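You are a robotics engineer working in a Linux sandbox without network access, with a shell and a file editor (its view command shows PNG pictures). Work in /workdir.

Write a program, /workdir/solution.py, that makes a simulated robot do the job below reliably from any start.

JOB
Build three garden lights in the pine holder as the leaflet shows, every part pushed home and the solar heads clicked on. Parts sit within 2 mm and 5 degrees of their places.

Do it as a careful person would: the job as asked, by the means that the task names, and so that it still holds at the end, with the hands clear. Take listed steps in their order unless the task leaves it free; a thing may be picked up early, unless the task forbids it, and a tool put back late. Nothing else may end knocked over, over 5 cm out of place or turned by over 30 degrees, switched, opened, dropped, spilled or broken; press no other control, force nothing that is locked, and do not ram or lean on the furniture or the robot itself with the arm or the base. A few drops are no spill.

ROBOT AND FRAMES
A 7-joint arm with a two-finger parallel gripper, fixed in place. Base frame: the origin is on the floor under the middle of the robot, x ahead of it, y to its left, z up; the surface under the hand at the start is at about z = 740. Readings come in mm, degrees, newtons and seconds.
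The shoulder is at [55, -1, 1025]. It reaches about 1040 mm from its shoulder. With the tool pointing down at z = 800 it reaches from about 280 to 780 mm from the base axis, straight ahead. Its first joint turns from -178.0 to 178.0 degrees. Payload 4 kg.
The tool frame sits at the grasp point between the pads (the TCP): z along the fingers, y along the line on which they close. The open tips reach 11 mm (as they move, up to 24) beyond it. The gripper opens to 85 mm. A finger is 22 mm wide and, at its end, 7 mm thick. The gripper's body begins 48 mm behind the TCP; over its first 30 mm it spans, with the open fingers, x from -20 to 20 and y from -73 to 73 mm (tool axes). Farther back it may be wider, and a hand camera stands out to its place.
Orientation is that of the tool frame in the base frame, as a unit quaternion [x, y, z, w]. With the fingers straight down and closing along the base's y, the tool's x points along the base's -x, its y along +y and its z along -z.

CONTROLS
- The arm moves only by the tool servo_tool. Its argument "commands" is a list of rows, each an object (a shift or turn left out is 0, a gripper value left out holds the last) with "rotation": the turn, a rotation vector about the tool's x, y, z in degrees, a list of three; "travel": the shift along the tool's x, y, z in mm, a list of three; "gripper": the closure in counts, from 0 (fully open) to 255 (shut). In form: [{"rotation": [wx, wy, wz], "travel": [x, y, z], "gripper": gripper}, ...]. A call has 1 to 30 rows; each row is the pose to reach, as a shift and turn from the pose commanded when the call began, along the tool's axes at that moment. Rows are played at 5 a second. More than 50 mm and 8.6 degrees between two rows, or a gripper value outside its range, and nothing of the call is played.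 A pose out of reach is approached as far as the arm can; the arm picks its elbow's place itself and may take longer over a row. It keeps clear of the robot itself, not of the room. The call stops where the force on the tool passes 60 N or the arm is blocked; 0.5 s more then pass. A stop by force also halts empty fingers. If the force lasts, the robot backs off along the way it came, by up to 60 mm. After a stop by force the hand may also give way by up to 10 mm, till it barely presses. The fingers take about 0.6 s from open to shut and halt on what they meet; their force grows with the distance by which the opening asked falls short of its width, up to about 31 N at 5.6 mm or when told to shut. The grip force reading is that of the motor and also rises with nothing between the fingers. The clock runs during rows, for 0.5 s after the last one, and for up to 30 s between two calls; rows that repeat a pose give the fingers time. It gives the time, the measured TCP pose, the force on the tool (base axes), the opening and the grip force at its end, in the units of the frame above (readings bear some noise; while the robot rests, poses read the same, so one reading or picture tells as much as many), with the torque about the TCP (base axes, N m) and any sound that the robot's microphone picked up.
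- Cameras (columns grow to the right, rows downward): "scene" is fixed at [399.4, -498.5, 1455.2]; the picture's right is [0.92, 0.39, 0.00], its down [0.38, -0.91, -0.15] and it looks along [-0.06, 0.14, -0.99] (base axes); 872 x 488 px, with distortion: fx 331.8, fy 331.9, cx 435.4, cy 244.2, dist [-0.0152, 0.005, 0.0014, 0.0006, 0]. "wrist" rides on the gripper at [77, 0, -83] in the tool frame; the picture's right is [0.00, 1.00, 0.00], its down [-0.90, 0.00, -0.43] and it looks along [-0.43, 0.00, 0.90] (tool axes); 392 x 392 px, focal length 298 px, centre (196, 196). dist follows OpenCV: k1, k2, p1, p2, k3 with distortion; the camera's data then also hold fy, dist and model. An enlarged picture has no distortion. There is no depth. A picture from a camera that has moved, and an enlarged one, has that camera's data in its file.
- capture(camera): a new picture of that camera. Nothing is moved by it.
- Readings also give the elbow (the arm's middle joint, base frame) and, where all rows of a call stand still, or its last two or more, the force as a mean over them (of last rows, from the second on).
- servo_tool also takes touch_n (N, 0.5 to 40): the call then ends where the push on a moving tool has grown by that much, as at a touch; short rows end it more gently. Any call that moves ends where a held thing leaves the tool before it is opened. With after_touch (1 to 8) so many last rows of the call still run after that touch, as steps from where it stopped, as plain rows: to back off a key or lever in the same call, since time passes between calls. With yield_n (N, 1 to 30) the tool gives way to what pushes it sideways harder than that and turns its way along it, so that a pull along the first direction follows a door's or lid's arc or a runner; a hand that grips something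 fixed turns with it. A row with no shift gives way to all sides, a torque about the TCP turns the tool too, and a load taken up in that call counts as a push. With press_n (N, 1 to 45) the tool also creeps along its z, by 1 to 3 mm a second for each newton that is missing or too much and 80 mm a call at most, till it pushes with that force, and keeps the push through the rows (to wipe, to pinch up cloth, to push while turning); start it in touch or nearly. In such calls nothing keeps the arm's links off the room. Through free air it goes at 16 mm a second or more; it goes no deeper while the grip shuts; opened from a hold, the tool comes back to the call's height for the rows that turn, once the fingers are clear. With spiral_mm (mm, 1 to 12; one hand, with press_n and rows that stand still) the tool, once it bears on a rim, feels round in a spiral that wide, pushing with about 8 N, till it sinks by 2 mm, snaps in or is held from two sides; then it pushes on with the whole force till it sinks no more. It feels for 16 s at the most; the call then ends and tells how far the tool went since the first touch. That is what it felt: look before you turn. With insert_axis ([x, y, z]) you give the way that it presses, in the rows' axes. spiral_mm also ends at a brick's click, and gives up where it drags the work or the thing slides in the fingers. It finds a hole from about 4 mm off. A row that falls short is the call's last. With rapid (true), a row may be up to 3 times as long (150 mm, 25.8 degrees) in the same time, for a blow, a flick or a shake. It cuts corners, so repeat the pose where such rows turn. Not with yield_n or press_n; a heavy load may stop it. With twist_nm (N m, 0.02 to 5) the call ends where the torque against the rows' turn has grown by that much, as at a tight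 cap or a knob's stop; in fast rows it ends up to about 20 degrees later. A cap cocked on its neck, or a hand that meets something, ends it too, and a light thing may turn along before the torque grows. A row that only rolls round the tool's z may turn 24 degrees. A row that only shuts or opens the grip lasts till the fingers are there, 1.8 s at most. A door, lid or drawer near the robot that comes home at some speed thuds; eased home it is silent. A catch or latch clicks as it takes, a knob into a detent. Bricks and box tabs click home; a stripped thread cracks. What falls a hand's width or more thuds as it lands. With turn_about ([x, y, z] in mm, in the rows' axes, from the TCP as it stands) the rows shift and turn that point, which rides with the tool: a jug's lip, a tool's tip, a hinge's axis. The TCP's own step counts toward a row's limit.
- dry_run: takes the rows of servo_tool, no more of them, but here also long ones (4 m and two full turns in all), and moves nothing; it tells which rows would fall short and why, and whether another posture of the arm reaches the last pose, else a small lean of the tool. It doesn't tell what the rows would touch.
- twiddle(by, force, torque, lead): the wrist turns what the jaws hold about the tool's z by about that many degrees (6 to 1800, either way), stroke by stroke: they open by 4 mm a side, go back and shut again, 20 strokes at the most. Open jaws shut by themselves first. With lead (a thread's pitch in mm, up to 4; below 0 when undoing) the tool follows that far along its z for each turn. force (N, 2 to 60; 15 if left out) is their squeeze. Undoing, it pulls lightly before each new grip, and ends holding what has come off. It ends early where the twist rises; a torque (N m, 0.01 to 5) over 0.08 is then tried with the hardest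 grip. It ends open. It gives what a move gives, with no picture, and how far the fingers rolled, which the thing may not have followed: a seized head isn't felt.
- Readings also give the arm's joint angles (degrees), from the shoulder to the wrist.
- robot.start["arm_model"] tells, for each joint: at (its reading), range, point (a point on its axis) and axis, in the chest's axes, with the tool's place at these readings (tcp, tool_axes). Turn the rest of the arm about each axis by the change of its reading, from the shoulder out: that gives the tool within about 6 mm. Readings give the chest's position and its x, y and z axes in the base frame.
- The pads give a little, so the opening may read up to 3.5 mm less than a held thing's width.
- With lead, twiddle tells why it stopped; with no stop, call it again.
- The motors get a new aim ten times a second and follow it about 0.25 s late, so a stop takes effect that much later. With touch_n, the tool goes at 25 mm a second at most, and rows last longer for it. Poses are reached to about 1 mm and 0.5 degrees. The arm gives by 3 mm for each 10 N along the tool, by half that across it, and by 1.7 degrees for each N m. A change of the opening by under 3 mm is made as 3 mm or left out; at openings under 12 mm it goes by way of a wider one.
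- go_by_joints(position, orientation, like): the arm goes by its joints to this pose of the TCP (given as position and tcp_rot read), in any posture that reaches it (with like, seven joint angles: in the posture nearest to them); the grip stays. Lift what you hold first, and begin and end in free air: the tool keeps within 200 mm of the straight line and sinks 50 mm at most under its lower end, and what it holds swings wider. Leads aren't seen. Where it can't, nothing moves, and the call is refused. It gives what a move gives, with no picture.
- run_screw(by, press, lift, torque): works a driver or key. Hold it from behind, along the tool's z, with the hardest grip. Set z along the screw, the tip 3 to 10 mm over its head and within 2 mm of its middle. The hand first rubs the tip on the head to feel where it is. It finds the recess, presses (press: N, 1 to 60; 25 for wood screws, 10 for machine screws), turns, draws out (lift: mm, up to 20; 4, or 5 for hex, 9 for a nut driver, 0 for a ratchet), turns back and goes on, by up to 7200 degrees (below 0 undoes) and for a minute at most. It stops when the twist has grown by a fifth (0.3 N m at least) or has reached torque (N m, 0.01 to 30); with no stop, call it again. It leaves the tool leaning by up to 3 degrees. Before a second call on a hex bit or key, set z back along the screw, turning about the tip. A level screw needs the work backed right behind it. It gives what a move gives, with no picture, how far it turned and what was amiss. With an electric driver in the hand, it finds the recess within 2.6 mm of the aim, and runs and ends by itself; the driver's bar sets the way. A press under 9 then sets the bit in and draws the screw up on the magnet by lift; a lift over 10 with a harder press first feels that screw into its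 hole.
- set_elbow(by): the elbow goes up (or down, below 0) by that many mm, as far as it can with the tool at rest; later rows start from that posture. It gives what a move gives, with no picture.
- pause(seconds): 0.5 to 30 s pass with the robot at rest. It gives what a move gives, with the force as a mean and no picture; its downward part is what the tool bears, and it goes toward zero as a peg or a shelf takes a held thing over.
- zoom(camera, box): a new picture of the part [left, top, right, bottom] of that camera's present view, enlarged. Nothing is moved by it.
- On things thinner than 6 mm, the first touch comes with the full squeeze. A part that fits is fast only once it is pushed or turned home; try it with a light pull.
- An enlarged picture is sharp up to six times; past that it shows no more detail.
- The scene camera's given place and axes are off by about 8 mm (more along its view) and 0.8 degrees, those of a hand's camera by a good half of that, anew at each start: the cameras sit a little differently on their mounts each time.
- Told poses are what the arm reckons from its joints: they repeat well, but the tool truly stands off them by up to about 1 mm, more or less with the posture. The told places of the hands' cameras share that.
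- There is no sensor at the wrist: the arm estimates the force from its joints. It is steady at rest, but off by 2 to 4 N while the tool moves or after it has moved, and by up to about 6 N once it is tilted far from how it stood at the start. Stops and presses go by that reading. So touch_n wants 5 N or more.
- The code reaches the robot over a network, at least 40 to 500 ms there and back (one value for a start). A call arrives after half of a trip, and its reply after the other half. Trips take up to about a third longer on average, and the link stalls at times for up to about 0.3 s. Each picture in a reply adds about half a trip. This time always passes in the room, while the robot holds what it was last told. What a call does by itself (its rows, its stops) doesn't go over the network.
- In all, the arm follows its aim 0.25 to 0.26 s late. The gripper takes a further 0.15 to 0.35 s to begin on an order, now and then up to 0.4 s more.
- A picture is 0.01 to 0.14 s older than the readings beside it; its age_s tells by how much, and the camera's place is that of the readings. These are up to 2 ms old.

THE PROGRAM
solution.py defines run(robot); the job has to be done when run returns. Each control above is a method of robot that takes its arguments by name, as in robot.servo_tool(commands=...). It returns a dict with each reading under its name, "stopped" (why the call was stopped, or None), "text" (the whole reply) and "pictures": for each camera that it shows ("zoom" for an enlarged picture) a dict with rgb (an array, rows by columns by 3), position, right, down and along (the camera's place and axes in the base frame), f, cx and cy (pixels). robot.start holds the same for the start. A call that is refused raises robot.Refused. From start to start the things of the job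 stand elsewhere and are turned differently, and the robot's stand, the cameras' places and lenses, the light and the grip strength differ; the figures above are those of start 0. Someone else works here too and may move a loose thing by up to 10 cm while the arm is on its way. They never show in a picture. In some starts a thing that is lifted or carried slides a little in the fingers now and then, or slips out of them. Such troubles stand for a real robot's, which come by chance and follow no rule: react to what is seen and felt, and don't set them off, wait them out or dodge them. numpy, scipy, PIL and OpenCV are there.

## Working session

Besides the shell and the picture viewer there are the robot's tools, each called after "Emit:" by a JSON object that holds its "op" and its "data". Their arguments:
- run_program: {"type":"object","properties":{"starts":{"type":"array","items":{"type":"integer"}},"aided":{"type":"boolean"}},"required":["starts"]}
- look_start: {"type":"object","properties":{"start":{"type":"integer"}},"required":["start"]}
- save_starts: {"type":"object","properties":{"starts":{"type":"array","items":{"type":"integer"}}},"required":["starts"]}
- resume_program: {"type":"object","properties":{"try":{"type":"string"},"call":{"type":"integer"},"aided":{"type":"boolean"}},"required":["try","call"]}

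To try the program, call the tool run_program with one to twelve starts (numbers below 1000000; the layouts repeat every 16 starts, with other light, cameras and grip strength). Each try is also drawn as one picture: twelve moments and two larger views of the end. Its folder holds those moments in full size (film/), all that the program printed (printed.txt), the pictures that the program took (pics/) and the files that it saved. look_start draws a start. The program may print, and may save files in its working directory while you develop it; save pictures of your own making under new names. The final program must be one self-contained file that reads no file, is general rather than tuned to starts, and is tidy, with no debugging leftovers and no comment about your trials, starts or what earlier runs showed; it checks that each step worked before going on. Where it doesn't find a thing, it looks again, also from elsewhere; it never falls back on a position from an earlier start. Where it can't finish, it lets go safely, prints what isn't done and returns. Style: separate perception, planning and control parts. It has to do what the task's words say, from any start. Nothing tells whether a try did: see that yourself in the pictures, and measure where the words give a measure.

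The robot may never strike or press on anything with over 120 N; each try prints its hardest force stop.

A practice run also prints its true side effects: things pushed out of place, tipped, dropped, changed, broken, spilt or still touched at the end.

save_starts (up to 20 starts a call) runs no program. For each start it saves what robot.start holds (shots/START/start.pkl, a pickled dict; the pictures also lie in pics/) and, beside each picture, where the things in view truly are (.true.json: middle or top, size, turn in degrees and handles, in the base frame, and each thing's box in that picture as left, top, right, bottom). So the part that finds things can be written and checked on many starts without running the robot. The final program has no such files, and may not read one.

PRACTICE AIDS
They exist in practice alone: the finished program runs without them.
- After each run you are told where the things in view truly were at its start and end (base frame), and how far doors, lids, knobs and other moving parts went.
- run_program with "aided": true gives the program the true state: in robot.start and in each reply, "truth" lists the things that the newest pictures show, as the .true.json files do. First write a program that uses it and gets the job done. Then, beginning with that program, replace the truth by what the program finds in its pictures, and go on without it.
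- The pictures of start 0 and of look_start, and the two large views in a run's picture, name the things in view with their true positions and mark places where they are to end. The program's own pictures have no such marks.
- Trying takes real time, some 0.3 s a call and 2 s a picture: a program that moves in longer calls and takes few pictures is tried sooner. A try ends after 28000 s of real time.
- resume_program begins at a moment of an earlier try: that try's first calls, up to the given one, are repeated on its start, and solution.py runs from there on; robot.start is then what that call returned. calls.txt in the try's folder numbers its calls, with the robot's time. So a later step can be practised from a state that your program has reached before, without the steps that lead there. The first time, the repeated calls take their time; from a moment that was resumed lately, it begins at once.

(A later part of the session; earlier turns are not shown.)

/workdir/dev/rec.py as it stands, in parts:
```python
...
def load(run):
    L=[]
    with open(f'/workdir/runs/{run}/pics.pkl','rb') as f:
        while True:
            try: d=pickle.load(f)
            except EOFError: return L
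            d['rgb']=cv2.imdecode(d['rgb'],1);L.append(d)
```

```bash
cd /workdir/dev; cat src/b_perception.py
```

```text
# ======================================================================================
# Perception: pictures, outlines, calibration and finding things
# ======================================================================================

CAMERA_AXES = ("right", "down", "along")
WOOD_TINT = -0.58           # wood is less blue than the table by at least this


class View:
    """A picture with its camera. mount is the camera's shift and turn off its told place."""

    def __init__(self, picture, mount=np.zeros(6)):
        self.picture = picture
        self.rgb = picture["rgb"]
        axes = np.column_stack([picture[name] for name in CAMERA_AXES])
        left, _, right = np.linalg.svd(axes)
        told = Pose(np.array(picture["position"], float), left @ right)
        self.pose = Pose(told.apply(mount[:3]), told.R @ rotation(mount[3:]))
        self.focal = picture["f"]
        self.centre = np.array([picture["cx"], picture["cy"]]) - 0.5
        self.size = np.array(self.rgb.shape[1::-1])

    def project(self, points):
        local = (points - self.pose.p) @ self.pose.R
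        return local[..., :2] / np.maximum(local[..., 2:], 5.0) * self.focal + self.centre

    def scale(self, points):
        """Pixels per millimetre at the points."""
        return self.focal / np.maximum((points - self.pose.p) @ self.pose.R[:, 2], 5.0)

    def on_level(self, pixels, z):
        rays = (pixels - self.centre) / self.focal @ self.pose.R[:, :2].T + self.pose.R[:, 2]
        return self.pose.p + rays * (z - self.pose.p[2]) / np.minimum(rays[..., 2:], -0.02)

    def shows(self, pixels, margin=0.0):
        return np.all((pixels >= margin) & (pixels <= self.size - 1 - margin), axis=-1)

    def lookup(self, image, pixels):
        index = np.clip(np.rint(pixels).astype(int), 0, self.size - 1)
        return image[index[..., 1], index[..., 0]]

    def cover(self, lumps, grow=0):
        """The pixels that the convex hulls of some point sets cover."""
        mask = np.zeros(self.rgb.shape[:2], np.uint8)
        for points in lumps:
            hull = cv2.convexHull(np.rint(self.project(points)).astype(np.int32))
            cv2.fillConvexPoly(mask, hull, 1)
        return grown(mask, grow)


def blueness_of(rgb):
    return np.log((rgb[..., 2] + 6) / (rgb[..., 0] + 6))


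def disc(radius):
    return cv2.getStructuringElement(cv2.MORPH_ELLIPSE, (2 * int(radius) + 1,) * 2)


def grown(mask, radius):
    return cv2.dilate(mask.astype(np.uint8), disc(radius)) > 0


def shrunk(mask, radius):
    return ~grown(~mask, radius)


def pixels_of(mask):
    return np.argwhere(mask)[:, ::-1].astype(float)


def blobs(mask, least):
    """The pixels of each connected patch that has at least so many."""
    count, labels, stats, _ = cv2.connectedComponentsWithStats(mask.astype(np.uint8))
    return [pixels_of(labels == i) for i in range(1, count) if stats[i, cv2.CC_STAT_AREA] >= least]


def part_lumps(part):
    rings = part.rings(20)
    return list(np.concatenate([rings[:-1], rings[1:]], axis=1))


def finger_lumps(pose, opening):
    gap, tip = opening / 2, tip_reach(opening)
    sections = ((12, gap, gap + 8, tip), (13, gap, gap + 20, tip - 38),
                (20, gap, gap + 32, tip - 42), (20, 12, 72, -55))
    lumps = []
    for side in (-1, 1):
        rings = [[(sx * x, side * y, z) for sx in (-1, 1) for y in (inner, outer)]
                 for x, inner, outer, z in sections]
        lumps += [pose.apply(np.array(a + b)) for a, b in zip(rings, rings[1:])]
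    return lumps


# ---- Fitting a part's outline to a picture --------------------------------------------

@dataclass(frozen=True, eq=False)
class Outline:
    points: np.ndarray      # on the part's visible edges
    normals: np.ndarray     # outwards, square to the edge and to the line of sight
    contrast: np.ndarray

    def select(self, keep):
        return Outline(self.points[keep], self.normals[keep], self.contrast[keep])

    def in_picture(self, view):
        pixels = view.project(self.points)
        along = np.cross(self.normals, unit(self.points - view.pose.p))
        along = unit(view.project(self.points + 0.1 * along) - pixels)
        across = view.project(self.points + 0.1 * self.normals) - pixels
        return pixels, unit(across - along * np.sum(across * along, axis=1, keepdims=True))


def edge_samples(shape, eye_radius, eye_height, spacing=2.5):
    """Rows of radius, height, angle, radial and upward run (0 on circles), contrast, is-rim."""
    corners = np.array([(0, shape.profile[0][1])] + [point[:2] for point in shape.profile]
                       + [(0, shape.length)], float)
    runs = np.diff(corners, axis=0)
    sideways = runs[:, 1] * eye_radius
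    ahead = -runs[:, 1] * corners[:-1, 0] - runs[:, 0] * (eye_height - corners[:-1, 1])

    def circle(radius, share=1.0):
        return np.linspace(0, 2 * np.pi, int(share * max(40, 2 * np.pi * radius / spacing)), False)

    rows = []
    for i, (radius, height, contrast) in enumerate(shape.profile):
        if contrast is None:
            continue
        fin = height < shape.finned
        if runs[i, 0] * runs[i + 1, 1] > runs[i, 1] * runs[i + 1, 0] and not fin:
            angles = circle(radius)
            facing = np.outer(np.cos(angles), sideways[i:i + 2]) + ahead[i:i + 2]
            rows += [(radius, height, a, 0, 0, contrast, 0) for a in angles[facing.prod(1) < 0]]
        if abs(ahead[i + 1]) < abs(sideways[i + 1]) or fin:
            angle = acos(0.0 if fin else -ahead[i + 1] / sideways[i + 1])
            spoke = np.array([cos(angle), sin(angle), 0.0])
            sight = unit(radius * spoke + (-eye_radius, 0, height - eye_height))
            run = runs[i + 1, 0] * spoke + runs[i + 1, 1] * UP
            count = int(sqrt(max(run @ run - (run @ sight) ** 2, 0.0)) / spacing) + 1
            rows += [(*(corners[i + 1] + (k + 0.5) / count * runs[i + 1]), side * angle,
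                      *runs[i + 1], contrast, 0) for k in range(count) for side in (-1, 1)]
    for radius, height, contrast in shape.rims:
        face_on = min(1.0, 1.5 * abs(eye_height - height) / hypot(eye_radius, eye_height - height))
        rows += [(radius, height, a, 0, 0, contrast, 1) for a in circle(radius, face_on)]
    return np.array(rows, float)


def outline(part, eye):
    """The silhouette of a part and the rims that are seen from the eye."""
    shape, offset = part.shape, eye - part.foot
    eye_height = offset @ part.axis
    across = unit(np.cross(part.axis, offset + 1e-3 * X))
    frame = np.column_stack([np.cross(across, part.axis), across, part.axis])
    eye = offset @ frame
    radius, height, angle, run, rise, contrast, is_rim = edge_samples(shape, eye[0], eye_height).T
    spokes = np.column_stack([np.cos(angle), np.sin(angle), np.zeros_like(angle)])
    points = spokes * radius[:, None] + np.outer(height, UP)
    tangents = np.where(rise[:, None] > 0, spokes * run[:, None] + np.outer(rise, UP),
                        np.cross(UP, spokes))
    sight = unit(points - eye)
    normals = unit(np.cross(tangents, sight))
    normals *= np.where(np.sum(normals * spokes, axis=1) < 0, -1, 1)[:, None]

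    depths = np.arange(-60.5, 61, 1.5)
    probes = points[:, None] + depths[:, None] * sight[:, None]
    radii, heights = np.array([point[:2] for point in shape.profile], float).T
    girth = np.minimum(*(np.interp(probes[..., 2] + slack, heights, radii, 0, 0)
                         for slack in (-0.2, 0.2)))
    girth *= np.where(probes[..., 2] > shape.finned, 1.0, 0.7)
    inside = norm(probes[..., :2], axis=2) < girth - 0.3
    far_end = (2 * height > shape.length) != (2 * eye_height > shape.length)
    hidden = far_end & (not shape.lifted) if shape.clear else inside[:, depths < 0].any(axis=1)
    seen = np.where(is_rim > 0, ~hidden, ~inside.any(axis=1))
    return Outline(points @ frame.T + part.foot, normals @ frame.T, contrast).select(seen)


def edge_strength(slopes, contrast):
    """How well colour slopes [..., rgb] across an edge suit its expected contrast."""
    return np.where(contrast == 0, np.sqrt(np.mean(slopes ** 2, axis=-1)),
                    contrast * slopes.mean(axis=-1))


@dataclass(frozen=True, eq=False)
class Match:
    part: Part
    quality: float          # how well its outline lies on edges of the picture, 0 to 1
    points: int = 0         # how many points of the outline this rests on


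AT_REST = (5, 5, 0.3, 0.3, 0.3, 6)
ASLANT = (5, 5, 2, 6, 6, 6)
IN_GRIP = (0.5, 0.3, 0.5, 0.3, 1, 0.3)


class Matcher:
    """Fits outlines to one picture. Hidden pixels and points under a height are left out.

    A reach is how far to search along x, y and z. A freedom is how far a part is likely to
    be shifted along and turned about them.
    """
    FAINT = 0.12            # the weakest slope that counts, in root grey levels per mm
    LEAST_POINTS = 16
    COARSE, FINE = 2.5, 0.8

    def __init__(self, view, near, hidden=None, above=-np.inf):
        self.view, self.above = view, above
        self.free = np.ones(view.rgb.shape[:2], bool) if hidden is None else ~hidden
        self.scale = float(view.scale(near))
        rgb = view.rgb.astype(np.float32)
        self.colours = cv2.GaussianBlur(rgb, (0, 0), max(0.7, 0.2 * self.scale))
        light = self.colours.mean(axis=2)
        self.shade = light / np.percentile(light[self.free] if self.free.any() else light, 70)
        self.slopes = {}
        for step in (self.COARSE, self.FINE):
            tones = cv2.GaussianBlur(np.sqrt(rgb + 4), (0, 0), max(0.8, 0.5 * step * self.scale))
            self.slopes[step] = np.stack(np.gradient(tones * self.scale, axis=(1, 0)), axis=2)

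    def visible(self, part):
        """The edges in view and the number of points that they are to be judged by."""
        edges = outline(part, self.view.pose.p)
        edges = edges.select(edges.points[:, 2] > self.above)
        pixels = self.view.project(edges.points)
        keep = self.view.shows(pixels, 3) & self.view.lookup(self.free, pixels)
        return edges.select(keep), max(keep.sum(), 0.6 * len(keep), self.LEAST_POINTS)

    def search(self, part, reach, step, drag=0.0):
        """The best match on a grid of shifts, each millimetre of which counts drag against it."""
        edges, count = self.visible(part)
        if len(edges.points) < self.LEAST_POINTS:
            return Match(part, 0.0)
        share = len(edges.points) / count
        edges = edges.select(slice(None, None, 3 if step == self.COARSE else 1))
        counts = (np.array(reach) / step).astype(int)
        shifts = step * (np.indices(2 * counts + 1).reshape(3, -1).T - counts)
        pixels = self.view.project(edges.points + shifts[:, None])
        slopes = self.view.lookup(self.slopes[step], pixels)
        u, v = edges.in_picture(self.view)[1].astype(np.float32).T[..., None]
        square = edge_strength(slopes[:, :, 0] * u + slopes[:, :, 1] * v, edges.contrast)
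        askew = np.abs(slopes[:, :, 1] * u - slopes[:, :, 0] * v).mean(axis=-1)
        votes = np.maximum(square - 1.5 * askew, 0) / (np.abs(square) + self.FAINT / 2)
        scores = share * np.mean(votes * self.view.shows(pixels), axis=1)
        best = np.argmax(scores - drag * norm(shifts, axis=1))
        return Match(part.moved(shifts[best]), float(scores[best]), count)

    def offsets(self, edges, window):
        """How far outside each outline point its edge lies in the picture, and how sure it is."""
        pixels, across = edges.in_picture(self.view)
        reach = max(2.5, window * self.scale)
        steps = np.arange(-int(2 * reach) - 2, int(2 * reach) + 3) / 2
        grid = (pixels[:, None] + steps[:, None] * across[:, None]).astype(np.float32)
        colours = cv2.remap(self.colours, grid, None, cv2.INTER_CUBIC,
                            borderMode=cv2.BORDER_REPLICATE)
        level = 2 * np.sqrt(colours.mean(axis=(1, 2), keepdims=True) + 4)
        slopes = (colours[:, 2:] - colours[:, :-2]) * self.scale / level
        strength = edge_strength(slopes, edges.contrast[:, None])
        before, middle, after = strength[:, :-2], strength[:, 1:-1], strength[:, 2:]
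        peaks = np.where((middle >= before) & (middle > after), np.maximum(middle, 0), 0)
        steps = steps[2:-2]
        best = np.arange(len(pixels)), (np.sqrt(peaks) * np.exp(-(steps / reach) ** 2)).argmax(1)
        bend = np.minimum(before[best] - 2 * middle[best] + after[best], -1e-9)
        found = steps[best[1]] + np.clip(0.25 * (before[best] - after[best]) / bend, -0.5, 0.5)
        per_mm = np.sum((self.view.project(edges.points + edges.normals) - pixels) * across, 1)
        return found / per_mm, np.clip(peaks[best] / self.FAINT - 0.5, 0, 1)

    def refine(self, part, freedom):
        """Draw the outline onto the edges next to it."""
        stiffness, total = (0.6 / np.array(freedom)) ** 2, np.zeros(6)
        for window in (2.0, 1.5, 1.0, 1.0, 0.7, 0.7):
            edges, _ = self.visible(part)
            if len(edges.points) < self.LEAST_POINTS:
                return Match(part, 0.0)
            offsets, sureness = self.offsets(edges, window)
            levers = np.radians(np.cross(edges.points - part.waist, edges.normals))
            effect = np.hstack([edges.normals, levers])
            step, spread = np.zeros(6), max(0.3 * window, part.shape.slack)
            for _ in range(3):
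                weights = sureness / (1 + ((offsets - effect @ step) / spread) ** 2)
                step = np.linalg.solve((effect.T * weights) @ effect + np.diag(stiffness),
                                       (effect.T * weights) @ offsets - stiffness * total)
            total += step
            part = part.turned(step[3:]).moved(step[:3])
        return self.search(part, (0, 0, 0), self.FINE)

    def fits(self, guesses, reach, freedom, count=2):
        """Search from every guess, coarsely and then finely, and refine so many; the best first."""
        def best(matches, count):
            return sorted(matches, key=lambda match: -match.quality * sqrt(match.points))[:count]

        if max(reach) > 6:
            rough = best((self.search(guess, reach, self.COARSE) for guess in guesses), count + 2)
            guesses, reach = [match.part for match in rough], np.minimum(reach, 3.5)
        close = best((self.search(guess, reach, self.FINE) for guess in guesses), count)
        return best((self.refine(match.part, freedom) for match in close), count)

    def black_area(self, part):
        """By how many square millimetres black outweighs other colours in a part's outline."""
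        inside = self.view.cover(part_lumps(part)) & self.free
        return np.sign(0.6 - self.shade[inside]).sum() / self.scale ** 2

    def follow_slide(self, held):
        """The best fit of a held part (tool frame). Slides are rare, and long ones the rarest.

        A spike is seen nearly end on. There its black area tells more than its edges do.
        """
        def score(match):
            slide = hypot(norm(match.part.waist - held.waist),
< truncated lines 307-503 >
...rds = np.sign(normal @ (line[0] - (0, side * (gap + 4), tip - 15)))
        points += list(line)
        normals += [outwards * normal] * len(line)
    return Outline(np.array(points), np.array(normals), np.zeros(len(points)))


def calibrate(pictures, holes):
    """The camera's mount and the holes, from pictures of the holder with the fingers open.

    The holes, seen from many sides, give the camera's turn; the fingertips, which are the
    same in every picture, give its place.
    """
    sightings = []
    for picture in pictures:
        view = View(picture)
        for place in holes_in(view):
            gaps = norm(holes - place, axis=1)
            if gaps.min() < 25:
                sightings.append((picture, gaps.argmin(), view.project(place)))
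    if len(sightings) < 10:
        return None

    def row(values):
        return values[6:9] + np.outer([-1, 0, 1], HOLE_PITCH * heading(values[9]))

    def misses(values, pad_pixels=None):
        gaps = [(View(picture, values[:6]).project(row(values)[index]) - pixel) / 0.4
                for picture, index, pixel in sightings]
        gaps += [values[:3] / 5, values[3:6] / 0.5, [(values[8] - HOLDER_TOP) / 1.0]]
        if pad_pixels is not None:
            shifts = View(steady, values[:6]).project(pads.points) - pad_pixels
            gaps.append(np.sum(shifts * across, axis=1) * sureness / 0.6)
        return np.concatenate(gaps)

    values = np.array([0.0] * 6 + [*holes.mean(axis=0), bearing(holes[2] - holes[0])])
    values = least_squares(misses, values, loss="soft_l1").x
    steady = dict(pictures[0], position=CAMERA.p, **dict(zip(CAMERA_AXES, CAMERA.R.T)),
                  rgb=np.median([picture["rgb"] for picture in pictures], axis=0))
    for window in (3.0, 1.5, 0.8):
        view = View(steady, values[:6])
        pads = pad_outline(view.pose.p)
        offsets, sureness = Matcher(view, np.zeros(3)).offsets(pads, window)
        across = pads.in_picture(view)[1]
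        found = view.project(pads.points + offsets[:, None] * pads.normals)
        values = least_squares(misses, values, loss="soft_l1", args=(found,)).x
    return values[:6], row(values)


# ---- The bench as it is known, and looking at it --------------------------------------

LAID_OUT, TOPPLED, PROPPED = range(3)       # ever wider guesses at how loose parts rest


class Light:
    """A hole of the holder with the parts that have been fitted there."""

    def __init__(self, hole, parts=()):
        self.hole, self.parts = hole, list(parts)

    @property
    def needs(self):
        return STEPS[len(self.parts)] if len(self.parts) < len(STEPS) else None

    def seat(self):
        """The next part as it will sit when it is home."""
        x, y, _ = self.parts[-1].waist if self.parts else self.hole
        return Part(self.needs, np.array([x, y, self.hole[2] + self.needs.seat]), UP)


class Bench:
    """The holder with its lights, the furniture and the loose parts."""

    def __init__(self, holes):
        self.lights = [Light(hole) for hole in holes]
        self.yaw = bearing(holes[2] - holes[0])
        self.holder = standing_box(holes[1], self.yaw, HOLDER_SIZE)
        self.brackets = standing_box(holes[1], self.yaw, BRACKETS_SIZE)
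        self.leaflet, self.trays, self.loose = [], [], []
        self.missed = []        # grasps that came to nothing
        self.unclear = []       # places at which something may lie that was not made out
        self.places = np.zeros((0, 3))
        self.table_blueness = 0.0

    @property
    def furniture(self):
        return [self.holder, self.brackets] + self.leaflet

    @property
    def fitted(self):
        return [part for light in self.lights for part in light.parts]

    @property
    def parts(self):
        return self.loose + self.fitted

    def ahead(self, shape):
        """The bench as it will be when the turn of a shape has come."""
        bench = copy(self)
        bench.lights = [Light(light.hole, light.parts) for light in self.lights]
        for light in bench.lights:
            while len(light.parts) < STEPS.index(shape):
                light.parts.append(light.seat())
        return bench

    def distance_to_lights(self, place):
        return min(norm((place - light.hole)[:2]) for light in self.lights)

    def hidden_in(self, view):
        """The pixels that show the fingers, the furniture or the lights."""
        lumps = [box.corners() for box in self.furniture] + view.picture["fingers"]
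        lumps += [lump for part in self.fitted for lump in part_lumps(part)]
        return view.cover(lumps, 3)

    def map_out(self, views, shoulder):
        self.leaflet = find_leaflet(views, shoulder) or self.leaflet
        table = TableMap(views, [self.hidden_in(view) for view in views])
        self.trays, self.places = table.trays(), table.inner_places()
        self.table_blueness = np.median([Colours(view).table_blueness for view in views])

    def note(self, part):
        """Enter a loose part in place of whatever was thought to be there."""
        self.forget(part)
        self.loose.append(part)

    def forget(self, part):
        self.loose = [other for other in self.loose if not other.is_at(part)]

    def unexplained(self, view):
        """The pixels of a wide view that may show parts which are not known yet."""
        colours = Colours(view)
        trays = view.cover([tray.corners() for tray in self.trays])
        known = view.cover([lump for part in self.loose for lump in part_lumps(part)], 4)
        known |= grown(self.hidden_in(view), 2)
        known |= grown(trays, 5) & ~shrunk(trays, 5) & (colours.light > 0.45)
        return (colours.other | colours.glassy) & shrunk(colours.within, 3) & ~known

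    def lacking(self, parts):
        """The shapes of which there are too few among some parts for all the lights."""
        shapes = [part.shape for part in parts]
        return [shape for shape in STEPS if shapes.count(shape) < len(self.lights)]

    def ways_to_rest(self, place, shapes, manner):
        """Shape, tilt and level of parts that rest near a place in some manner."""
        def tilts(shape):
            return {LAID_OUT: {0} & set(shape.rests), TOPPLED: shape.rests,
                    PROPPED: range(10, 91 if shape.reversible else 171, 10)}[manner]

        trays = [tray for tray in self.trays if tray.margin(place) > -60]
        levels = [tray.top for tray in trays]
        if all(tray.margin(place) < 35 for tray in trays):
            levels.append(TABLE_Z)
        ways = [(shape, tilt, level) for shape, level in product(shapes, levels)
                for tilt in tilts(shape)]
        if TABLE_Z + BOARD_HEIGHT in levels:
            ways += [(shape, 90, TABLE_Z + CRADLE_HEIGHT - SPIKE.radius) for shape in shapes
                     if shape is SPIKE or shape is STEM and manner == TOPPLED]
        return ways

    def has_room_for(self, part, level):
        """Whether a part can be resting on that level where it is."""
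        on_tray = any(tray.margin(part.middle) > 0 for tray in self.trays)
        return ((part.is_propped or (level > TABLE_Z) == on_tray)
                and not any(map(part.is_at, self.loose)))

    def doubt(self, part):
        """What counts against a match: an odd tilt, and grasps that missed just such a one."""
        misses = sum(grasp.part.shape is part.shape and norm(grasp.part.middle - part.middle) < 6
                     and abs(grasp.part.tilt - part.tilt) < 10 for grasp in self.missed)
        return 0.1 * part.is_propped + 0.08 * (part.tilt > 135) + 0.06 * min(misses, 2)


def identify(bench, view, place, shapes, manner):
    """The best match for a loose part of one of the shapes at about a place in a close view."""
    matcher = Matcher(view, place, bench.hidden_in(view))
    best = Match(None, 0.0)
    for shape, tilt, level in bench.ways_to_rest(place, shapes, manner):
        yaws = np.arange(0, 360, 5 if shape.length > 90 else 10) if tilt % 180 else [0]
        guesses = [resting(shape, tilt, yaw, level) for yaw in yaws]
        height = (guesses[0].middle[2] + guesses[0].waist[2]) / 2
        shift = view.on_level(view.project(place), height) * LEVEL
        for match in matcher.fits([guess.moved(shift) for guess in guesses], (33, 33, 0),
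                                  ASLANT if manner == PROPPED else AT_REST,
                                  6 if manner == TOPPLED else 2):
            if match.quality > 0.3 and bench.has_room_for(match.part, level):
                quality = (match.quality - bench.doubt(match.part)
                           + matcher.colour_bonus(match.part, bench.table_blueness))
                best = replace(match, quality=quality) if quality > best.quality else best
    return best


class Eyes:
    """The hand camera. It looks from wherever the arm stands."""
    SURE, LIKELY = 0.58, 0.48

    def __init__(self, robot, arm):
        self.robot, self.arm = robot, arm
        self.lens = robot.start["pictures"]["wrist"]
        self.mount = np.zeros(6)

    def _view(self, picture, in_tool=False):
        """The view of a picture, placed by the tool's reading or in the tool's own frame."""
        tool = Pose(self.arm.pose.p, View(picture).pose.R @ CAMERA.R.T)
        return View(self._mounted(picture, ORIGIN if in_tool else tool), self.mount)

    def _mounted(self, picture, tool):
        return dict(picture, position=tool.apply(CAMERA.p),
                    fingers=finger_lumps(tool, self.arm.opening),
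                    **dict(zip(CAMERA_AXES, (tool.R @ CAMERA.R).T)))

    def wide(self):
        self.arm.settle()
        return self._view(self.robot.capture(camera="wrist")["pictures"]["wrist"])

    def close_up(self, place, reach, in_tool=False):
        """An enlarged view that reaches so far round a place."""
        self.arm.settle()
        view = View(self._mounted(self.lens, ORIGIN if in_tool else self.arm.pose), self.mount)
        side = int(np.clip(2 * reach * view.scale(place), view.size[0] / 6, view.size.min()))
        left, top = np.clip(view.project(place) - side / 2, 0, view.size - side).astype(int)
        box = [int(left), int(top), int(left + side), int(top + side)]
        return self._view(self.robot.zoom(camera="wrist", box=box)["pictures"]["zoom"], in_tool)

    def scan(self, bench, view, manner):
        """Enter the new parts in the present wide view. Gives the doubtful views and places."""
        left, doubtful = bench.unexplained(view), []
        scale = float(view.scale(view.on_level(view.centre, TABLE_Z + 30)))
        window = disc(min(32 * scale, 60)).astype(np.float32)
        for _ in range(16):
            area = cv2.filter2D(left.astype(np.float32), -1, window,
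                                borderType=cv2.BORDER_CONSTANT) / scale ** 2
            _, most, _, pixel = cv2.minMaxLoc(cv2.GaussianBlur(area, (0, 0), 6 * scale))
            if most < 200:
                break
            place = view.on_level(np.array(pixel), TABLE_Z + 30)
            close = self.close_up(place, 85)
            match = identify(bench, close, place, bench.lacking(bench.fitted), manner)
            if match.quality > self.SURE:
                bench.note(match.part)
                left &= ~view.cover(part_lumps(match.part), 4)
            else:
                doubtful.append((close, place))
                bench.unclear.append(place)
                left &= cv2.circle(np.ones(left.shape, np.uint8), pixel, int(30 * scale), 0, -1) > 0
        return doubtful

    def puzzle_out(self, bench, doubtful):
        """Enter the missing parts that doubtful views show, however they lie; the surest first."""
        matches = []
        for manner, needed in ((TOPPLED, self.SURE), (PROPPED, self.LIKELY)):
            matches += [identify(bench, view, place, bench.lacking(bench.parts), manner)
                        for view, place in doubtful
                        if all(norm((place - part.middle)[:2]) > 25 for part in bench.loose)]
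            for match in sorted(matches, key=lambda match: -match.quality):
                found = match.part
                if (match.quality > needed and found.shape in bench.lacking(bench.parts)
                        and all(norm(found.middle - part.middle) > 35 for part in bench.loose)):
                    bench.note(found)

    def locate(self, part, needed=0.4):
        """A loose part again, if it is still close to its place; else None."""
        view = self.close_up(part.middle, max(part.shape.length / 2, part.shape.radius) + 25)
        matcher = Matcher(view, part.middle, view.cover(view.picture["fingers"], 3))
        turns = (-6, -3, 0, 3, 6) if 5 < part.tilt < 175 else (0,)
        match = matcher.fits([part.turned(turn * UP) for turn in turns], (4, 4, 0),
                             ASLANT if part.is_propped else AT_REST)[0]
        return match.part if match.quality > needed else None

    def find_near(self, bench, part):
        """A loose part again, or one of its shape near its place; else None.

        One way of lying is easily taken for another, so a toppled part has to match well.
        """
        seen = self.locate(part, 0.65) if part.is_lying else self.locate(part)
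        if seen is not None and norm(seen.waist - part.waist) < 3:
            return seen
        view = self.close_up(part.middle, 85)
        best = identify(bench, view, part.middle, [part.shape], TOPPLED)
        if best.quality < self.SURE or best.part.is_lying and best.quality < 0.75:
            best = max(best, identify(bench, view, part.middle, [part.shape], PROPPED),
                       key=lambda match: match.quality)
        return best.part if best.quality > self.LIKELY else None

    def in_hand(self, held):
        """The held part as it now sits in the fingers or None, and the view (tool frame)."""
        view = self.close_up(held.at(0.6 * held.shape.length), 55, in_tool=True)
        matcher = Matcher(view, held.waist, view.cover(view.picture["fingers"], 3))
        match = matcher.follow_slide(replace(held, shape=replace(held.shape, lifted=True)))
        return replace(match.part, shape=held.shape) if match.quality > 0.35 else None, view

    def on_light(self, light):
        """The part that a light needs next, if it is on it, home or not; else None."""
        seat = light.seat()
        shape = seat.shape
        view = self.close_up(seat.waist + 5 * UP, 55)
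        if shape is SPIKE and match_hole(view, light.hole).quality > 0.7:
            return None
        matcher = Matcher(view, seat.waist, view.cover(view.picture["fingers"], 3),
                          above=seat.foot[2] + shape.buried)
        sway = 0.5 + 0.008 * (seat.waist[2] - light.hole[2])
        guesses = [seat.moved(lift * UP) for lift in np.arange(0, shape.overlap + 2, 2.0)]
        match = matcher.fits(guesses, (5.5, 5.5, 0), (sway, sway, 3, 0.3, 0.3, 0.3))[0]
        return match.part if match.quality > self.LIKELY else None
```

```bash
cd /workdir/dev; cat pp.py; ls ../runs/035_start143/ ../runs/ | head -30; ls ../runs/*.png | tail -3
```

```text
import sys,cv2,numpy as np,rec,os
run=sys.argv[1];cols=int(sys.argv[2]);ns=[int(a) for a in sys.argv[3:] if a.isdigit()];key=[a for a in sys.argv[3:] if not a.isdigit()]
L=rec.load(run);ims=[]
for n in ns:
    d=min(L,key=lambda d:abs(d['n']-n))
    im=cv2.resize(d['rgb'],(392,392))[:,:,::-1].copy();cv2.putText(im,f"{d['n']} {d['tag']}",(4,14),0,.5,(0,0,255),1);ims.append(im)
    for t in d['truth'] or []:
        if key and any(k in str(t.get('name')) for k in key): print(d['n'],{a:b for a,b in t.items() if a not in('box','size')})
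while len(ims)%cols: ims.append(0*ims[0])
if os.path.exists('/tmp/m.png'): os.remove('/tmp/m.png')
cv2.imwrite('/tmp/m.png',np.vstack([np.hstack(ims[i:i+cols]) for i in range(0,len(ims),cols)]))
../runs/:
002_start0
003_start0
004_start0
005_start0
006_start0
007_start0
008_start3
009_start10
009_start14
009_start15
009_start4
009_start8
010_start0
011_start0
012_start1
012_start10
013_start0
013_start1
014_start1
014_start3
014_start7
014_start8
015_start16
015_start17
015_start18
015_start19
015_start20
015_start21
015_start22ls: cannot access '../runs/*.png': No such file or directory
```

```bash
cd /workdir/dev; sed -n 305,505p src/b_perception.py
```

```text
        def score(match):
            slide = hypot(norm(match.part.waist - held.waist),
                          angle_between(match.part.axis, held.axis))
            area = self.black_area(match.part) if held.shape.name == SPIKE.name else 0.0
            return match.quality + 0.004 * area - 0.04 * sqrt(slide)

        guesses = [held.moved(-drop * held.axis).turned(turn * Y) for drop in (0, 10, 20)
                   for turn in np.arange(-24, 25, 1.5) if drop == 0 or abs(turn) < 4]
        matches = [self.search(guess, (10, 0, 10), self.FINE, drag=0.007) for guess in guesses]
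        guesses = [held] + [match.part for match in sorted(matches, key=score)[-6:]]
        return max((self.refine(guess, IN_GRIP) for guess in guesses), key=score)

    def colour_bonus(self, part, table_blueness):
        """What the colours add to a match's quality.

        A part must look as dark or as clear as it should. A toppled one has faint edges, but it
        fills its outline with a colour that is neither the table's nor that of wood.
        """
        cover, shade = self.view.cover(part_lumps(part)), self.shade
        inside = cover & self.free
        around = grown(cover, 9 * self.scale) & ~grown(cover, 2 * self.scale) & self.free
        if not (inside.any() and around.any()):
            return -1.0
        dark = (shade < 0.55) | (shade > 1.35) & (part.shape.clear and not part.is_lying)
        panel_down = part.shape is HEAD and part.tilt > 135
        least, most = (0, 0.2) if panel_down else part.shape.dark
        sight = unit(part.middle - self.view.pose.p)
        mirror_hidden = part.shape is REFLECTOR and part.axis @ sight > 0.6
        if (not least <= dark[inside].mean() <= most
                or mirror_hidden and np.mean(shade[inside] > 0.75) > 0.1):
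            return -1.0
        if not (part.is_lying or panel_down):
            return 0.0
        tint = blueness_of(cv2.GaussianBlur(self.colours, (0, 0), 1.5)) - table_blueness
        other = (WOOD_TINT < tint) & (tint < -0.1) | (shade < 0.4)
        return 0.3 * (other[inside].mean() - 2 * other[around].mean() - 0.5)


def stripe_direction(view, head):
    """The direction of the stripes on a solar head's panel."""
    tones = cv2.GaussianBlur(np.sqrt(view.rgb.mean(axis=2, dtype=np.float32)), (0, 0),
                             0.25 * float(view.scale(head.top)))
    grid = np.stack(np.meshgrid(np.arange(-14, 15), np.arange(-17, 17, 0.4), 0), axis=-1)[:, :, 0]
    frame = frame_along(head.axis)

    def sharpness(angle):
        pixels = view.project(head.top + grid @ (frame @ rot_z(angle)).T).astype(np.float32)
        ridges = np.diff(cv2.remap(tones, pixels, None, cv2.INTER_LINEAR), 2, axis=0)
        return np.sum(np.tanh(ridges / 0.2).mean(axis=1) ** 2)

    angles = np.arange(0, 180, 0.5)
    scores = ndimage.gaussian_filter1d([sharpness(angle) for angle in angles], 1.5, mode="wrap")
    return frame @ heading(angles[scores.argmax()])


# ---- Colours and furniture ------------------------------------------------------------

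class Colours:
    """Sorts the pixels of a wide picture into blue table, wood and other things on the table."""

    def __init__(self, view):
        rgb = cv2.GaussianBlur(view.rgb.astype(np.float32), (0, 0), 1.0)
        blueness, light = blueness_of(rgb), rgb.mean(axis=2) + 6
        lit = light > 0.6 * np.median(light)
        bluish = lit & (blueness >= np.percentile(blueness[lit], 88))
        for _ in range(3):
            self.table_blueness = np.median(blueness[bluish])
            tint = blueness - self.table_blueness
            bluish = lit & (np.abs(tint) < 0.1)
        self.light = light / np.median(light[bluish])
        self.table = (np.abs(tint) < 0.11) & (self.light > 0.4)
        self.wood = (tint < WOOD_TINT) & (self.light > 0.33)
        hull = np.zeros(light.shape, np.uint8)
        patches = blobs(shrunk(self.table, 2), 0.004 * light.size)
        if patches:
            cv2.fillConvexPoly(hull, cv2.convexHull(np.vstack(patches).astype(np.int32)), 1)
        self.within = hull > 0
        self.other = self.within & ~self.table & ~self.wood
        self.glassy = self.table & (light > 1.02 * ndimage.median_filter(light, 9))


def table_bearings(view, shoulder):
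    """The bearings from the shoulder between which the blue table lies, or None."""
    patches = blobs(shrunk(Colours(view).table, 2), 1500)
    if not patches:
        return None
    points = view.on_level(np.vstack(patches), TABLE_Z) - shoulder
    points = points[norm(points[:, :2], axis=1) < 900]
    if len(points) < 500:
        return None
    return np.percentile(np.degrees(np.arctan2(points[:, 1], points[:, 0])), [0.5, 99.5])


def match_hole(view, place):
    return Matcher(view, place).refine(Part(HOLE, place, UP), (10, 10) + (0.01,) * 4)


def holes_in(view):
    """The places of dark round holes in wood, taken to be at the holder's height."""
    colours = Colours(view)
    around = cv2.morphologyEx(colours.light, cv2.MORPH_CLOSE, disc(16))
    in_wood = cv2.blur(colours.wood.astype(np.float32), (35, 35)) > 0.3
    holes = []
    for pixels in blobs((colours.light < 0.55 * around) & in_wood, 25):
        place = view.on_level(pixels.mean(axis=0), HOLDER_TOP)
        if 80 < len(pixels) / view.scale(place) ** 2 < 400:
            match = match_hole(view, place)
            if match.quality > 0.7:
                holes.append(match.part.foot)
    return holes


def find_holder(views):
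    """The three holes of the holder, evenly spaced on a line, or None."""
    places = [hole for view in views for hole in holes_in(view)]
    rows = [(abs(norm(a - b) - 2 * HOLE_PITCH) + norm((a + b) / 2 - middle), (a, middle, b))
            for a, b in combinations(places, 2) for middle in places]
    error, row = min(rows, key=lambda entry: entry[0], default=(np.inf, None))
    return np.array(row) if error < 10 else None


def standing_box(middle, yaw, size):
    return Box(Pose(np.array([*middle[:2], TABLE_Z + size[2] / 2]), rot_z(yaw)), np.array(size) / 2)


def find_leaflet(views, shoulder):
    """The standing leaflet as boxes for its sheet and its prop, found by its foot line."""
    border = []
    for view in views:
        colours = Colours(view)
        paper = shrunk(grown(colours.other & (colours.light > 0.8), 2), 2)
        paper &= grown(shrunk(paper, 9), 20)
        border.append(view.on_level(pixels_of(paper & grown(colours.table, 2)), TABLE_Z))
    points = np.vstack(border) - shoulder
    if len(points) < 200:
        return []
    lines = []
    for yaw in bearing(np.median(points, axis=0)) + np.arange(-60, 60, 0.5):
        votes, bins = np.histogram(points @ heading(yaw), np.arange(400, 1200, 4.0))
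        votes = votes[1:] + votes[:-1]
        lines.append((votes.max(), yaw, bins[votes.argmax() + 1]))
    votes, yaw, distance = max(lines)
    if votes < 200:
        return []
    back, along = heading(yaw), heading(yaw + 90)
    places = np.sort(points[np.abs(points @ back - distance) < 6] @ along)
    first = np.argmax(np.searchsorted(places, places + LEAFLET_WIDTH) - np.arange(len(places)))
    foot = shoulder + distance * back + (places[first] + LEAFLET_WIDTH / 2) * along
    foot[2] = TABLE_Z
    slope = rot_z(yaw) @ rot_y(LEAFLET_LEAN)
    half = np.array([4, LEAFLET_WIDTH / 2 + 8, LEAFLET_HEIGHT / 2 + 4])
    return [Box(Pose(foot + slope[:, 2] * LEAFLET_HEIGHT / 2, slope), half),
            standing_box(foot + 135 * back, yaw, (130, LEAFLET_WIDTH + 16, 120))]


class TableMap:
    """The table from above, put together from wide views with their hidden pixels."""
    CELL, EXTENT = 4.0, 1100

    def __init__(self, views, hidden):
        steps = np.arange(-self.EXTENT, self.EXTENT, self.CELL)
        self.grid = np.stack(np.meshgrid(steps, steps, [TABLE_Z + 16]), axis=-1)[:, :, 0]
        seen, wood, table = np.zeros((3,) + self.grid.shape[:2])
        for view, mask in zip(views, hidden):
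            colours, pixels = Colours(view), view.project(self.grid)
            shown = view.shows(pixels) & ~view.lookup(mask, pixels)
            seen += shown
            wood += shown & view.lookup(colours.wood & colours.within, pixels)
            table += shown & view.lookup(colours.table, pixels)
        self.wood, self.table = wood > 0.5 * seen, table > 0

    def trays(self):
        """The low wooden things, the parts board and the dish block, as boxes."""
        boxes = []
        for cells in blobs(grown(shrunk(grown(self.wood, 1), 3), 2), 250):
            places = (cells * self.CELL - self.EXTENT).astype(np.float32)
            middle, size, yaw = cv2.minAreaRect(places)
            height = BOARD_HEIGHT if min(size) > 100 else DISH_BLOCK_HEIGHT
            boxes.append(standing_box(middle, yaw, (*np.add(size, self.CELL), height)))
        return boxes

    def inner_places(self):
        """Places on the table that lie well away from its edges."""
        inner = shrunk(ndimage.binary_fill_holes(grown(self.table, 3)), 110 / self.CELL)
        return self.grid[::6, ::6][inner[::6, ::6]] * LEVEL


# ---- Calibrating the hand camera ------------------------------------------------------

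def pad_outline(eye):
    """The edges of the open fingertips that stand out against the background (tool frame)."""
    gap, tip = FULL_OPENING / 2, tip_reach(FULL_OPENING)
    edges = (((10, gap + 1, tip - 2.3), (10, gap + 6, tip - 2.3)), ((5, gap, tip), (-5, gap, tip)),
             ((-PAD_HALF_WIDTH, gap, tip - 7), (-PAD_HALF_WIDTH, gap, tip - 27)))
    points, normals = [], []
    for side, (first, last) in product((-1, 1), edges):
        line = np.linspace(first, last, 8) * (1, side, 1)
        normal = unit(np.cross(line[-1] - line[0], line[0] - eye))
        outwards = np.sign(normal @ (line[0] - (0, side * (gap + 4), tip - 15)))
        points += list(line)
        normals += [outwards * normal] * len(line)
```

```bash
cd /workdir/dev; ls ../runs/035_start143 | head; cat > tr.py <<'E'
# tr.py RUN name..: truth track of things whose name contains one of the names
import sys,rec,numpy as np
L=rec.load(sys.argv[1]); last={}
for d in L:
    for t in d['truth'] or []:
        n=str(t.get('name'))
        if any(k in n for k in sys.argv[2:]):
            p=np.array(t.get('middle') or t.get('top') or t.get('centre') or [0,0,0],float)
            if n not in last or np.linalg.norm(last[n]-p)>6:
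                print(d['n'],{a:b for a,b in t.items() if a not in('box','size')}); last[n]=p
E
python3 tr.py 035_start143 lens block | cut -c1-200 | head -60
```

```text
calls.txt
events.pkl
film
film.png
log.txt
pics
pics.pkl
printed.txt
solution.py
1 {'name': 'ribbed lens', 'centre': [373.0, -324.0, 762.0], 'yaw': -7.0, 'tilt': 0, 'foot_top_z': [740.0, 785.0]}
1 {'name': 'ribbed lens', 'centre': [377.0, -201.0, 762.0], 'yaw': 138.0, 'tilt': 0, 'foot_top_z': [740.0, 785.0]}
1 {'name': 'ribbed lens', 'centre': [493.0, -297.0, 762.0], 'yaw': 79.0, 'tilt': 0, 'foot_top_z': [740.0, 785.0]}
5 {'name': 'ribbed lens', 'centre': [373.0, -324.0, 762.0], 'yaw': -7.0, 'tilt': 0, 'foot_top_z': [740.0, 785.0]}
5 {'name': 'ribbed lens', 'centre': [377.0, -201.0, 762.0], 'yaw': 138.0, 'tilt': 0, 'foot_top_z': [740.0, 785.0]}
5 {'name': 'ribbed lens', 'centre': [493.0, -297.0, 762.0], 'yaw': 79.0, 'tilt': 0, 'foot_top_z': [740.0, 785.0]}
8 {'name': 'ribbed lens', 'centre': [373.0, -324.0, 762.0], 'yaw': -7.0, 'tilt': 0, 'foot_top_z': [740.0, 785.0]}
8 {'name': 'ribbed lens', 'centre': [377.0, -201.0, 762.0], 'yaw': 138.0, 'tilt': 0, 'foot_top_z': [740.0, 785.0]}
8 {'name': 'ribbed lens', 'centre': [493.0, -297.0, 762.0], 'yaw': 79.0, 'tilt': 0, 'foot_top_z': [740.0, 785.0]}
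11 {'name': 'ribbed lens', 'centre': [373.0, -324.0, 762.0], 'yaw': -7.0, 'tilt': 0, 'foot_top_z': [740.0, 785.0]}
11 {'name': 'ribbed lens', 'centre': [377.0, -201.0, 762.0], 'yaw': 138.0, 'tilt': 0, 'foot_top_z': [740.0, 785.0]}
11 {'name': 'ribbed lens', 'centre': [493.0, -297.0, 762.0], 'yaw': 79.0, 'tilt': 0, 'foot_top_z': [740.0, 785.0]}
14 {'name': 'ribbed lens', 'centre': [373.0, -324.0, 762.0], 'yaw': -7.0, 'tilt': 0, 'foot_top_z': [740.0, 785.0]}
14 {'name': 'ribbed lens', 'centre': [377.0, -201.0, 762.0], 'yaw': 138.0, 'tilt': 0, 'foot_top_z': [740.0, 785.0]}
14 {'name': 'ribbed lens', 'centre': [493.0, -297.0, 762.0], 'yaw': 79.0, 'tilt': 0, 'foot_top_z': [740.0, 785.0]}
17 {'name': 'ribbed lens', 'centre': [373.0, -324.0, 762.0], 'yaw': -7.0, 'tilt': 0, 'foot_top_z': [740.0, 785.0]}
17 {'name': 'ribbed lens', 'centre': [377.0, -201.0, 762.0], 'yaw': 138.0, 'tilt': 0, 'foot_top_z': [740.0, 785.0]}
17 {'name': 'ribbed lens', 'centre': [493.0, -297.0, 762.0], 'yaw': 79.0, 'tilt': 0, 'foot_top_z': [740.0, 785.0]}
20 {'name': 'ribbed lens', 'centre': [373.0, -324.0, 762.0], 'yaw': -7.0, 'tilt': 0, 'foot_top_z': [740.0, 785.0]}
20 {'name': 'ribbed lens', 'centre': [377.0, -201.0, 762.0], 'yaw': 138.0, 'tilt': 0, 'foot_top_z': [740.0, 785.0]}
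20 {'name': 'ribbed lens', 'centre': [493.0, -297.0, 762.0], 'yaw': 79.0, 'tilt': 0, 'foot_top_z': [740.0, 785.0]}
20 {'name': 'dish block', 'centre': [600.0, -470.0, 751.0], 'yaw': -90.0, 'tilt': 0, 'foot_top_z': [740.0, 762.0]}
23 {'name': 'ribbed lens', 'centre': [373.0, -324.0, 762.0], 'yaw': -7.0, 'tilt': 0, 'foot_top_z': [740.0, 785.0]}
23 {'name': 'ribbed lens', 'centre': [377.0, -201.0, 762.0], 'yaw': 138.0, 'tilt': 0, 'foot_top_z': [740.0, 785.0]}
23 {'name': 'ribbed lens', 'centre': [493.0, -297.0, 762.0], 'yaw': 79.0, 'tilt': 0, 'foot_top_z': [740.0, 785.0]}
26 {'name': 'ribbed lens', 'centre': [373.0, -324.0, 762.0], 'yaw': -7.0, 'tilt': 0, 'foot_top_z': [740.0, 785.0]}
26 {'name': 'ribbed lens', 'centre': [377.0, -201.0, 762.0], 'yaw': 138.0, 'tilt': 0, 'foot_top_z': [740.0, 785.0]}
26 {'name': 'ribbed lens', 'centre': [493.0, -297.0, 762.0], 'yaw': 79.0, 'tilt': 0, 'foot_top_z': [740.0, 785.0]}
30 {'name': 'ribbed lens', 'centre': [373.0, -324.0, 762.0], 'yaw': -7.0, 'tilt': 0, 'foot_top_z': [740.0, 785.0]}
30 {'name': 'ribbed lens', 'centre': [377.0, -201.0, 762.0], 'yaw': 138.0, 'tilt': 0, 'foot_top_z': [740.0, 785.0]}
30 {'name': 'ribbed lens', 'centre': [493.0, -297.0, 762.0], 'yaw': 79.0, 'tilt': 0, 'foot_top_z': [740.0, 785.0]}
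31 {'name': 'ribbed lens', 'centre': [373.0, -324.0, 762.0], 'yaw': -7.0, 'tilt': 0, 'foot_top_z': [740.0, 785.0]}
31 {'name': 'ribbed lens', 'centre': [377.0, -201.0, 762.0], 'yaw': 138.0, 'tilt': 0, 'foot_top_z': [740.0, 785.0]}
31 {'name': 'ribbed lens', 'centre': [493.0, -297.0, 762.0], 'yaw': 79.0, 'tilt': 0, 'foot_top_z': [740.0, 785.0]}
32 {'name': 'ribbed lens', 'centre': [373.0, -324.0, 762.0], 'yaw': -7.0, 'tilt': 0, 'foot_top_z': [740.0, 785.0]}
32 {'name': 'ribbed lens', 'centre': [377.0, -201.0, 762.0], 'yaw': 138.0, 'tilt': 0, 'foot_top_z': [740.0, 785.0]}
32 {'name': 'ribbed lens', 'centre': [493.0, -297.0, 762.0], 'yaw': 79.0, 'tilt': 0, 'foot_top_z': [740.0, 785.0]}
33 {'name': 'ribbed lens', 'centre': [373.0, -324.0, 762.0], 'yaw': -7.0, 'tilt': 0, 'foot_top_z': [740.0, 785.0]}
33 {'name': 'ribbed lens', 'centre': [377.0, -201.0, 762.0], 'yaw': 138.0, 'tilt': 0, 'foot_top_z': [740.0, 785.0]}
33 {'name': 'ribbed lens', 'centre': [493.0, -297.0, 762.0], 'yaw': 79.0, 'tilt': 0, 'foot_top_z': [740.0, 785.0]}
34 {'name': 'ribbed lens', 'centre': [373.0, -324.0, 762.0], 'yaw': -7.0, 'tilt': 0, 'foot_top_z': [740.0, 785.0]}
34 {'name': 'ribbed lens', 'centre': [377.0, -201.0, 762.0], 'yaw': 138.0, 'tilt': 0, 'foot_top_z': [740.0, 785.0]}
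34 {'name': 'ribbed lens', 'centre': [493.0, -297.0, 762.0], 'yaw': 79.0, 'tilt': 0, 'foot_top_z': [740.0, 785.0]}
35 {'name': 'ribbed lens', 'centre': [373.0, -324.0, 762.0], 'yaw': -7.0, 'tilt': 0, 'foot_top_z': [740.0, 785.0]}
35 {'name': 'ribbed lens', 'centre': [377.0, -201.0, 762.0], 'yaw': 138.0, 'tilt': 0, 'foot_top_z': [740.0, 785.0]}
35 {'name': 'ribbed lens', 'centre': [493.0, -297.0, 762.0], 'yaw': 79.0, 'tilt': 0, 'foot_top_z': [740.0, 785.0]}
36 {'name': 'ribbed lens', 'centre': [373.0, -324.0, 762.0], 'yaw': -7.0, 'tilt': 0, 'foot_top_z': [740.0, 785.0]}
36 {'name': 'ribbed lens', 'centre': [377.0, -201.0, 762.0], 'yaw': 138.0, 'tilt': 0, 'foot_top_z': [740.0, 785.0]}
36 {'name': 'ribbed lens', 'centre': [493.0, -297.0, 762.0], 'yaw': 79.0, 'tilt': 0, 'foot_top_z': [740.0, 785.0]}
37 {'name': 'ribbed lens', 'centre': [373.0, -324.0, 762.0], 'yaw': -7.0, 'tilt': 0, 'foot_top_z': [740.0, 785.0]}
37 {'name': 'ribbed lens', 'centre': [377.0, -201.0, 762.0], 'yaw': 138.0, 'tilt': 0, 'foot_top_z': [740.0, 785.0]}
37 {'name': 'ribbed lens', 'centre': [493.0, -297.0, 762.0], 'yaw': 79.0, 'tilt': 0, 'foot_top_z': [740.0, 785.0]}
38 {'name': 'ribbed lens', 'centre': [373.0, -324.0, 762.0], 'yaw': -7.0, 'tilt': 0, 'foot_top_z': [740.0, 785.0]}
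38 {'name': 'ribbed lens', 'centre': [377.0, -201.0, 762.0], 'yaw': 138.0, 'tilt': 0, 'foot_top_z': [740.0, 785.0]}
38 {'name': 'ribbed lens', 'centre': [493.0, -297.0, 762.0], 'yaw': 79.0, 'tilt': 0, 'foot_top_z': [740.0, 785.0]}
41 {'name': 'ribbed lens', 'centre': [373.0, -324.0, 762.0], 'yaw': -7.0, 'tilt': 0, 'foot_top_z': [740.0, 785.0]}
41 {'name': 'ribbed lens', 'centre': [377.0, -201.0, 762.0], 'yaw': 138.0, 'tilt': 0, 'foot_top_z': [740.0, 785.0]}
41 {'name': 'ribbed lens', 'centre': [493.0, -297.0, 762.0], 'yaw': 79.0, 'tilt': 0, 'foot_top_z': [740.0, 785.0]}
42 {'name': 'ribbed lens', 'centre': [373.0, -324.0, 762.0], 'yaw': -7.0, 'tilt': 0, 'foot_top_z': [740.0, 785.0]}
42 {'name': 'ribbed lens', 'centre': [377.0, -201.0, 762.0], 'yaw': 138.0, 'tilt': 0, 'foot_top_z': [740.0, 785.0]}Traceback (most recent call last):
  File "/workdir/dev/tr.py", line 10, in <module>
    print(d['n'],{a:b for a,b in t.items() if a not in('box','size')}); last[n]=p
    ~~~~~^^^^^^^^^^^^^^^^^^^^^^^^^^^^^^^^^^^^^^^^^^^^^^^^^^^^^^^^^^^^^
BrokenPipeError: [Errno 32] Broken pipe
```

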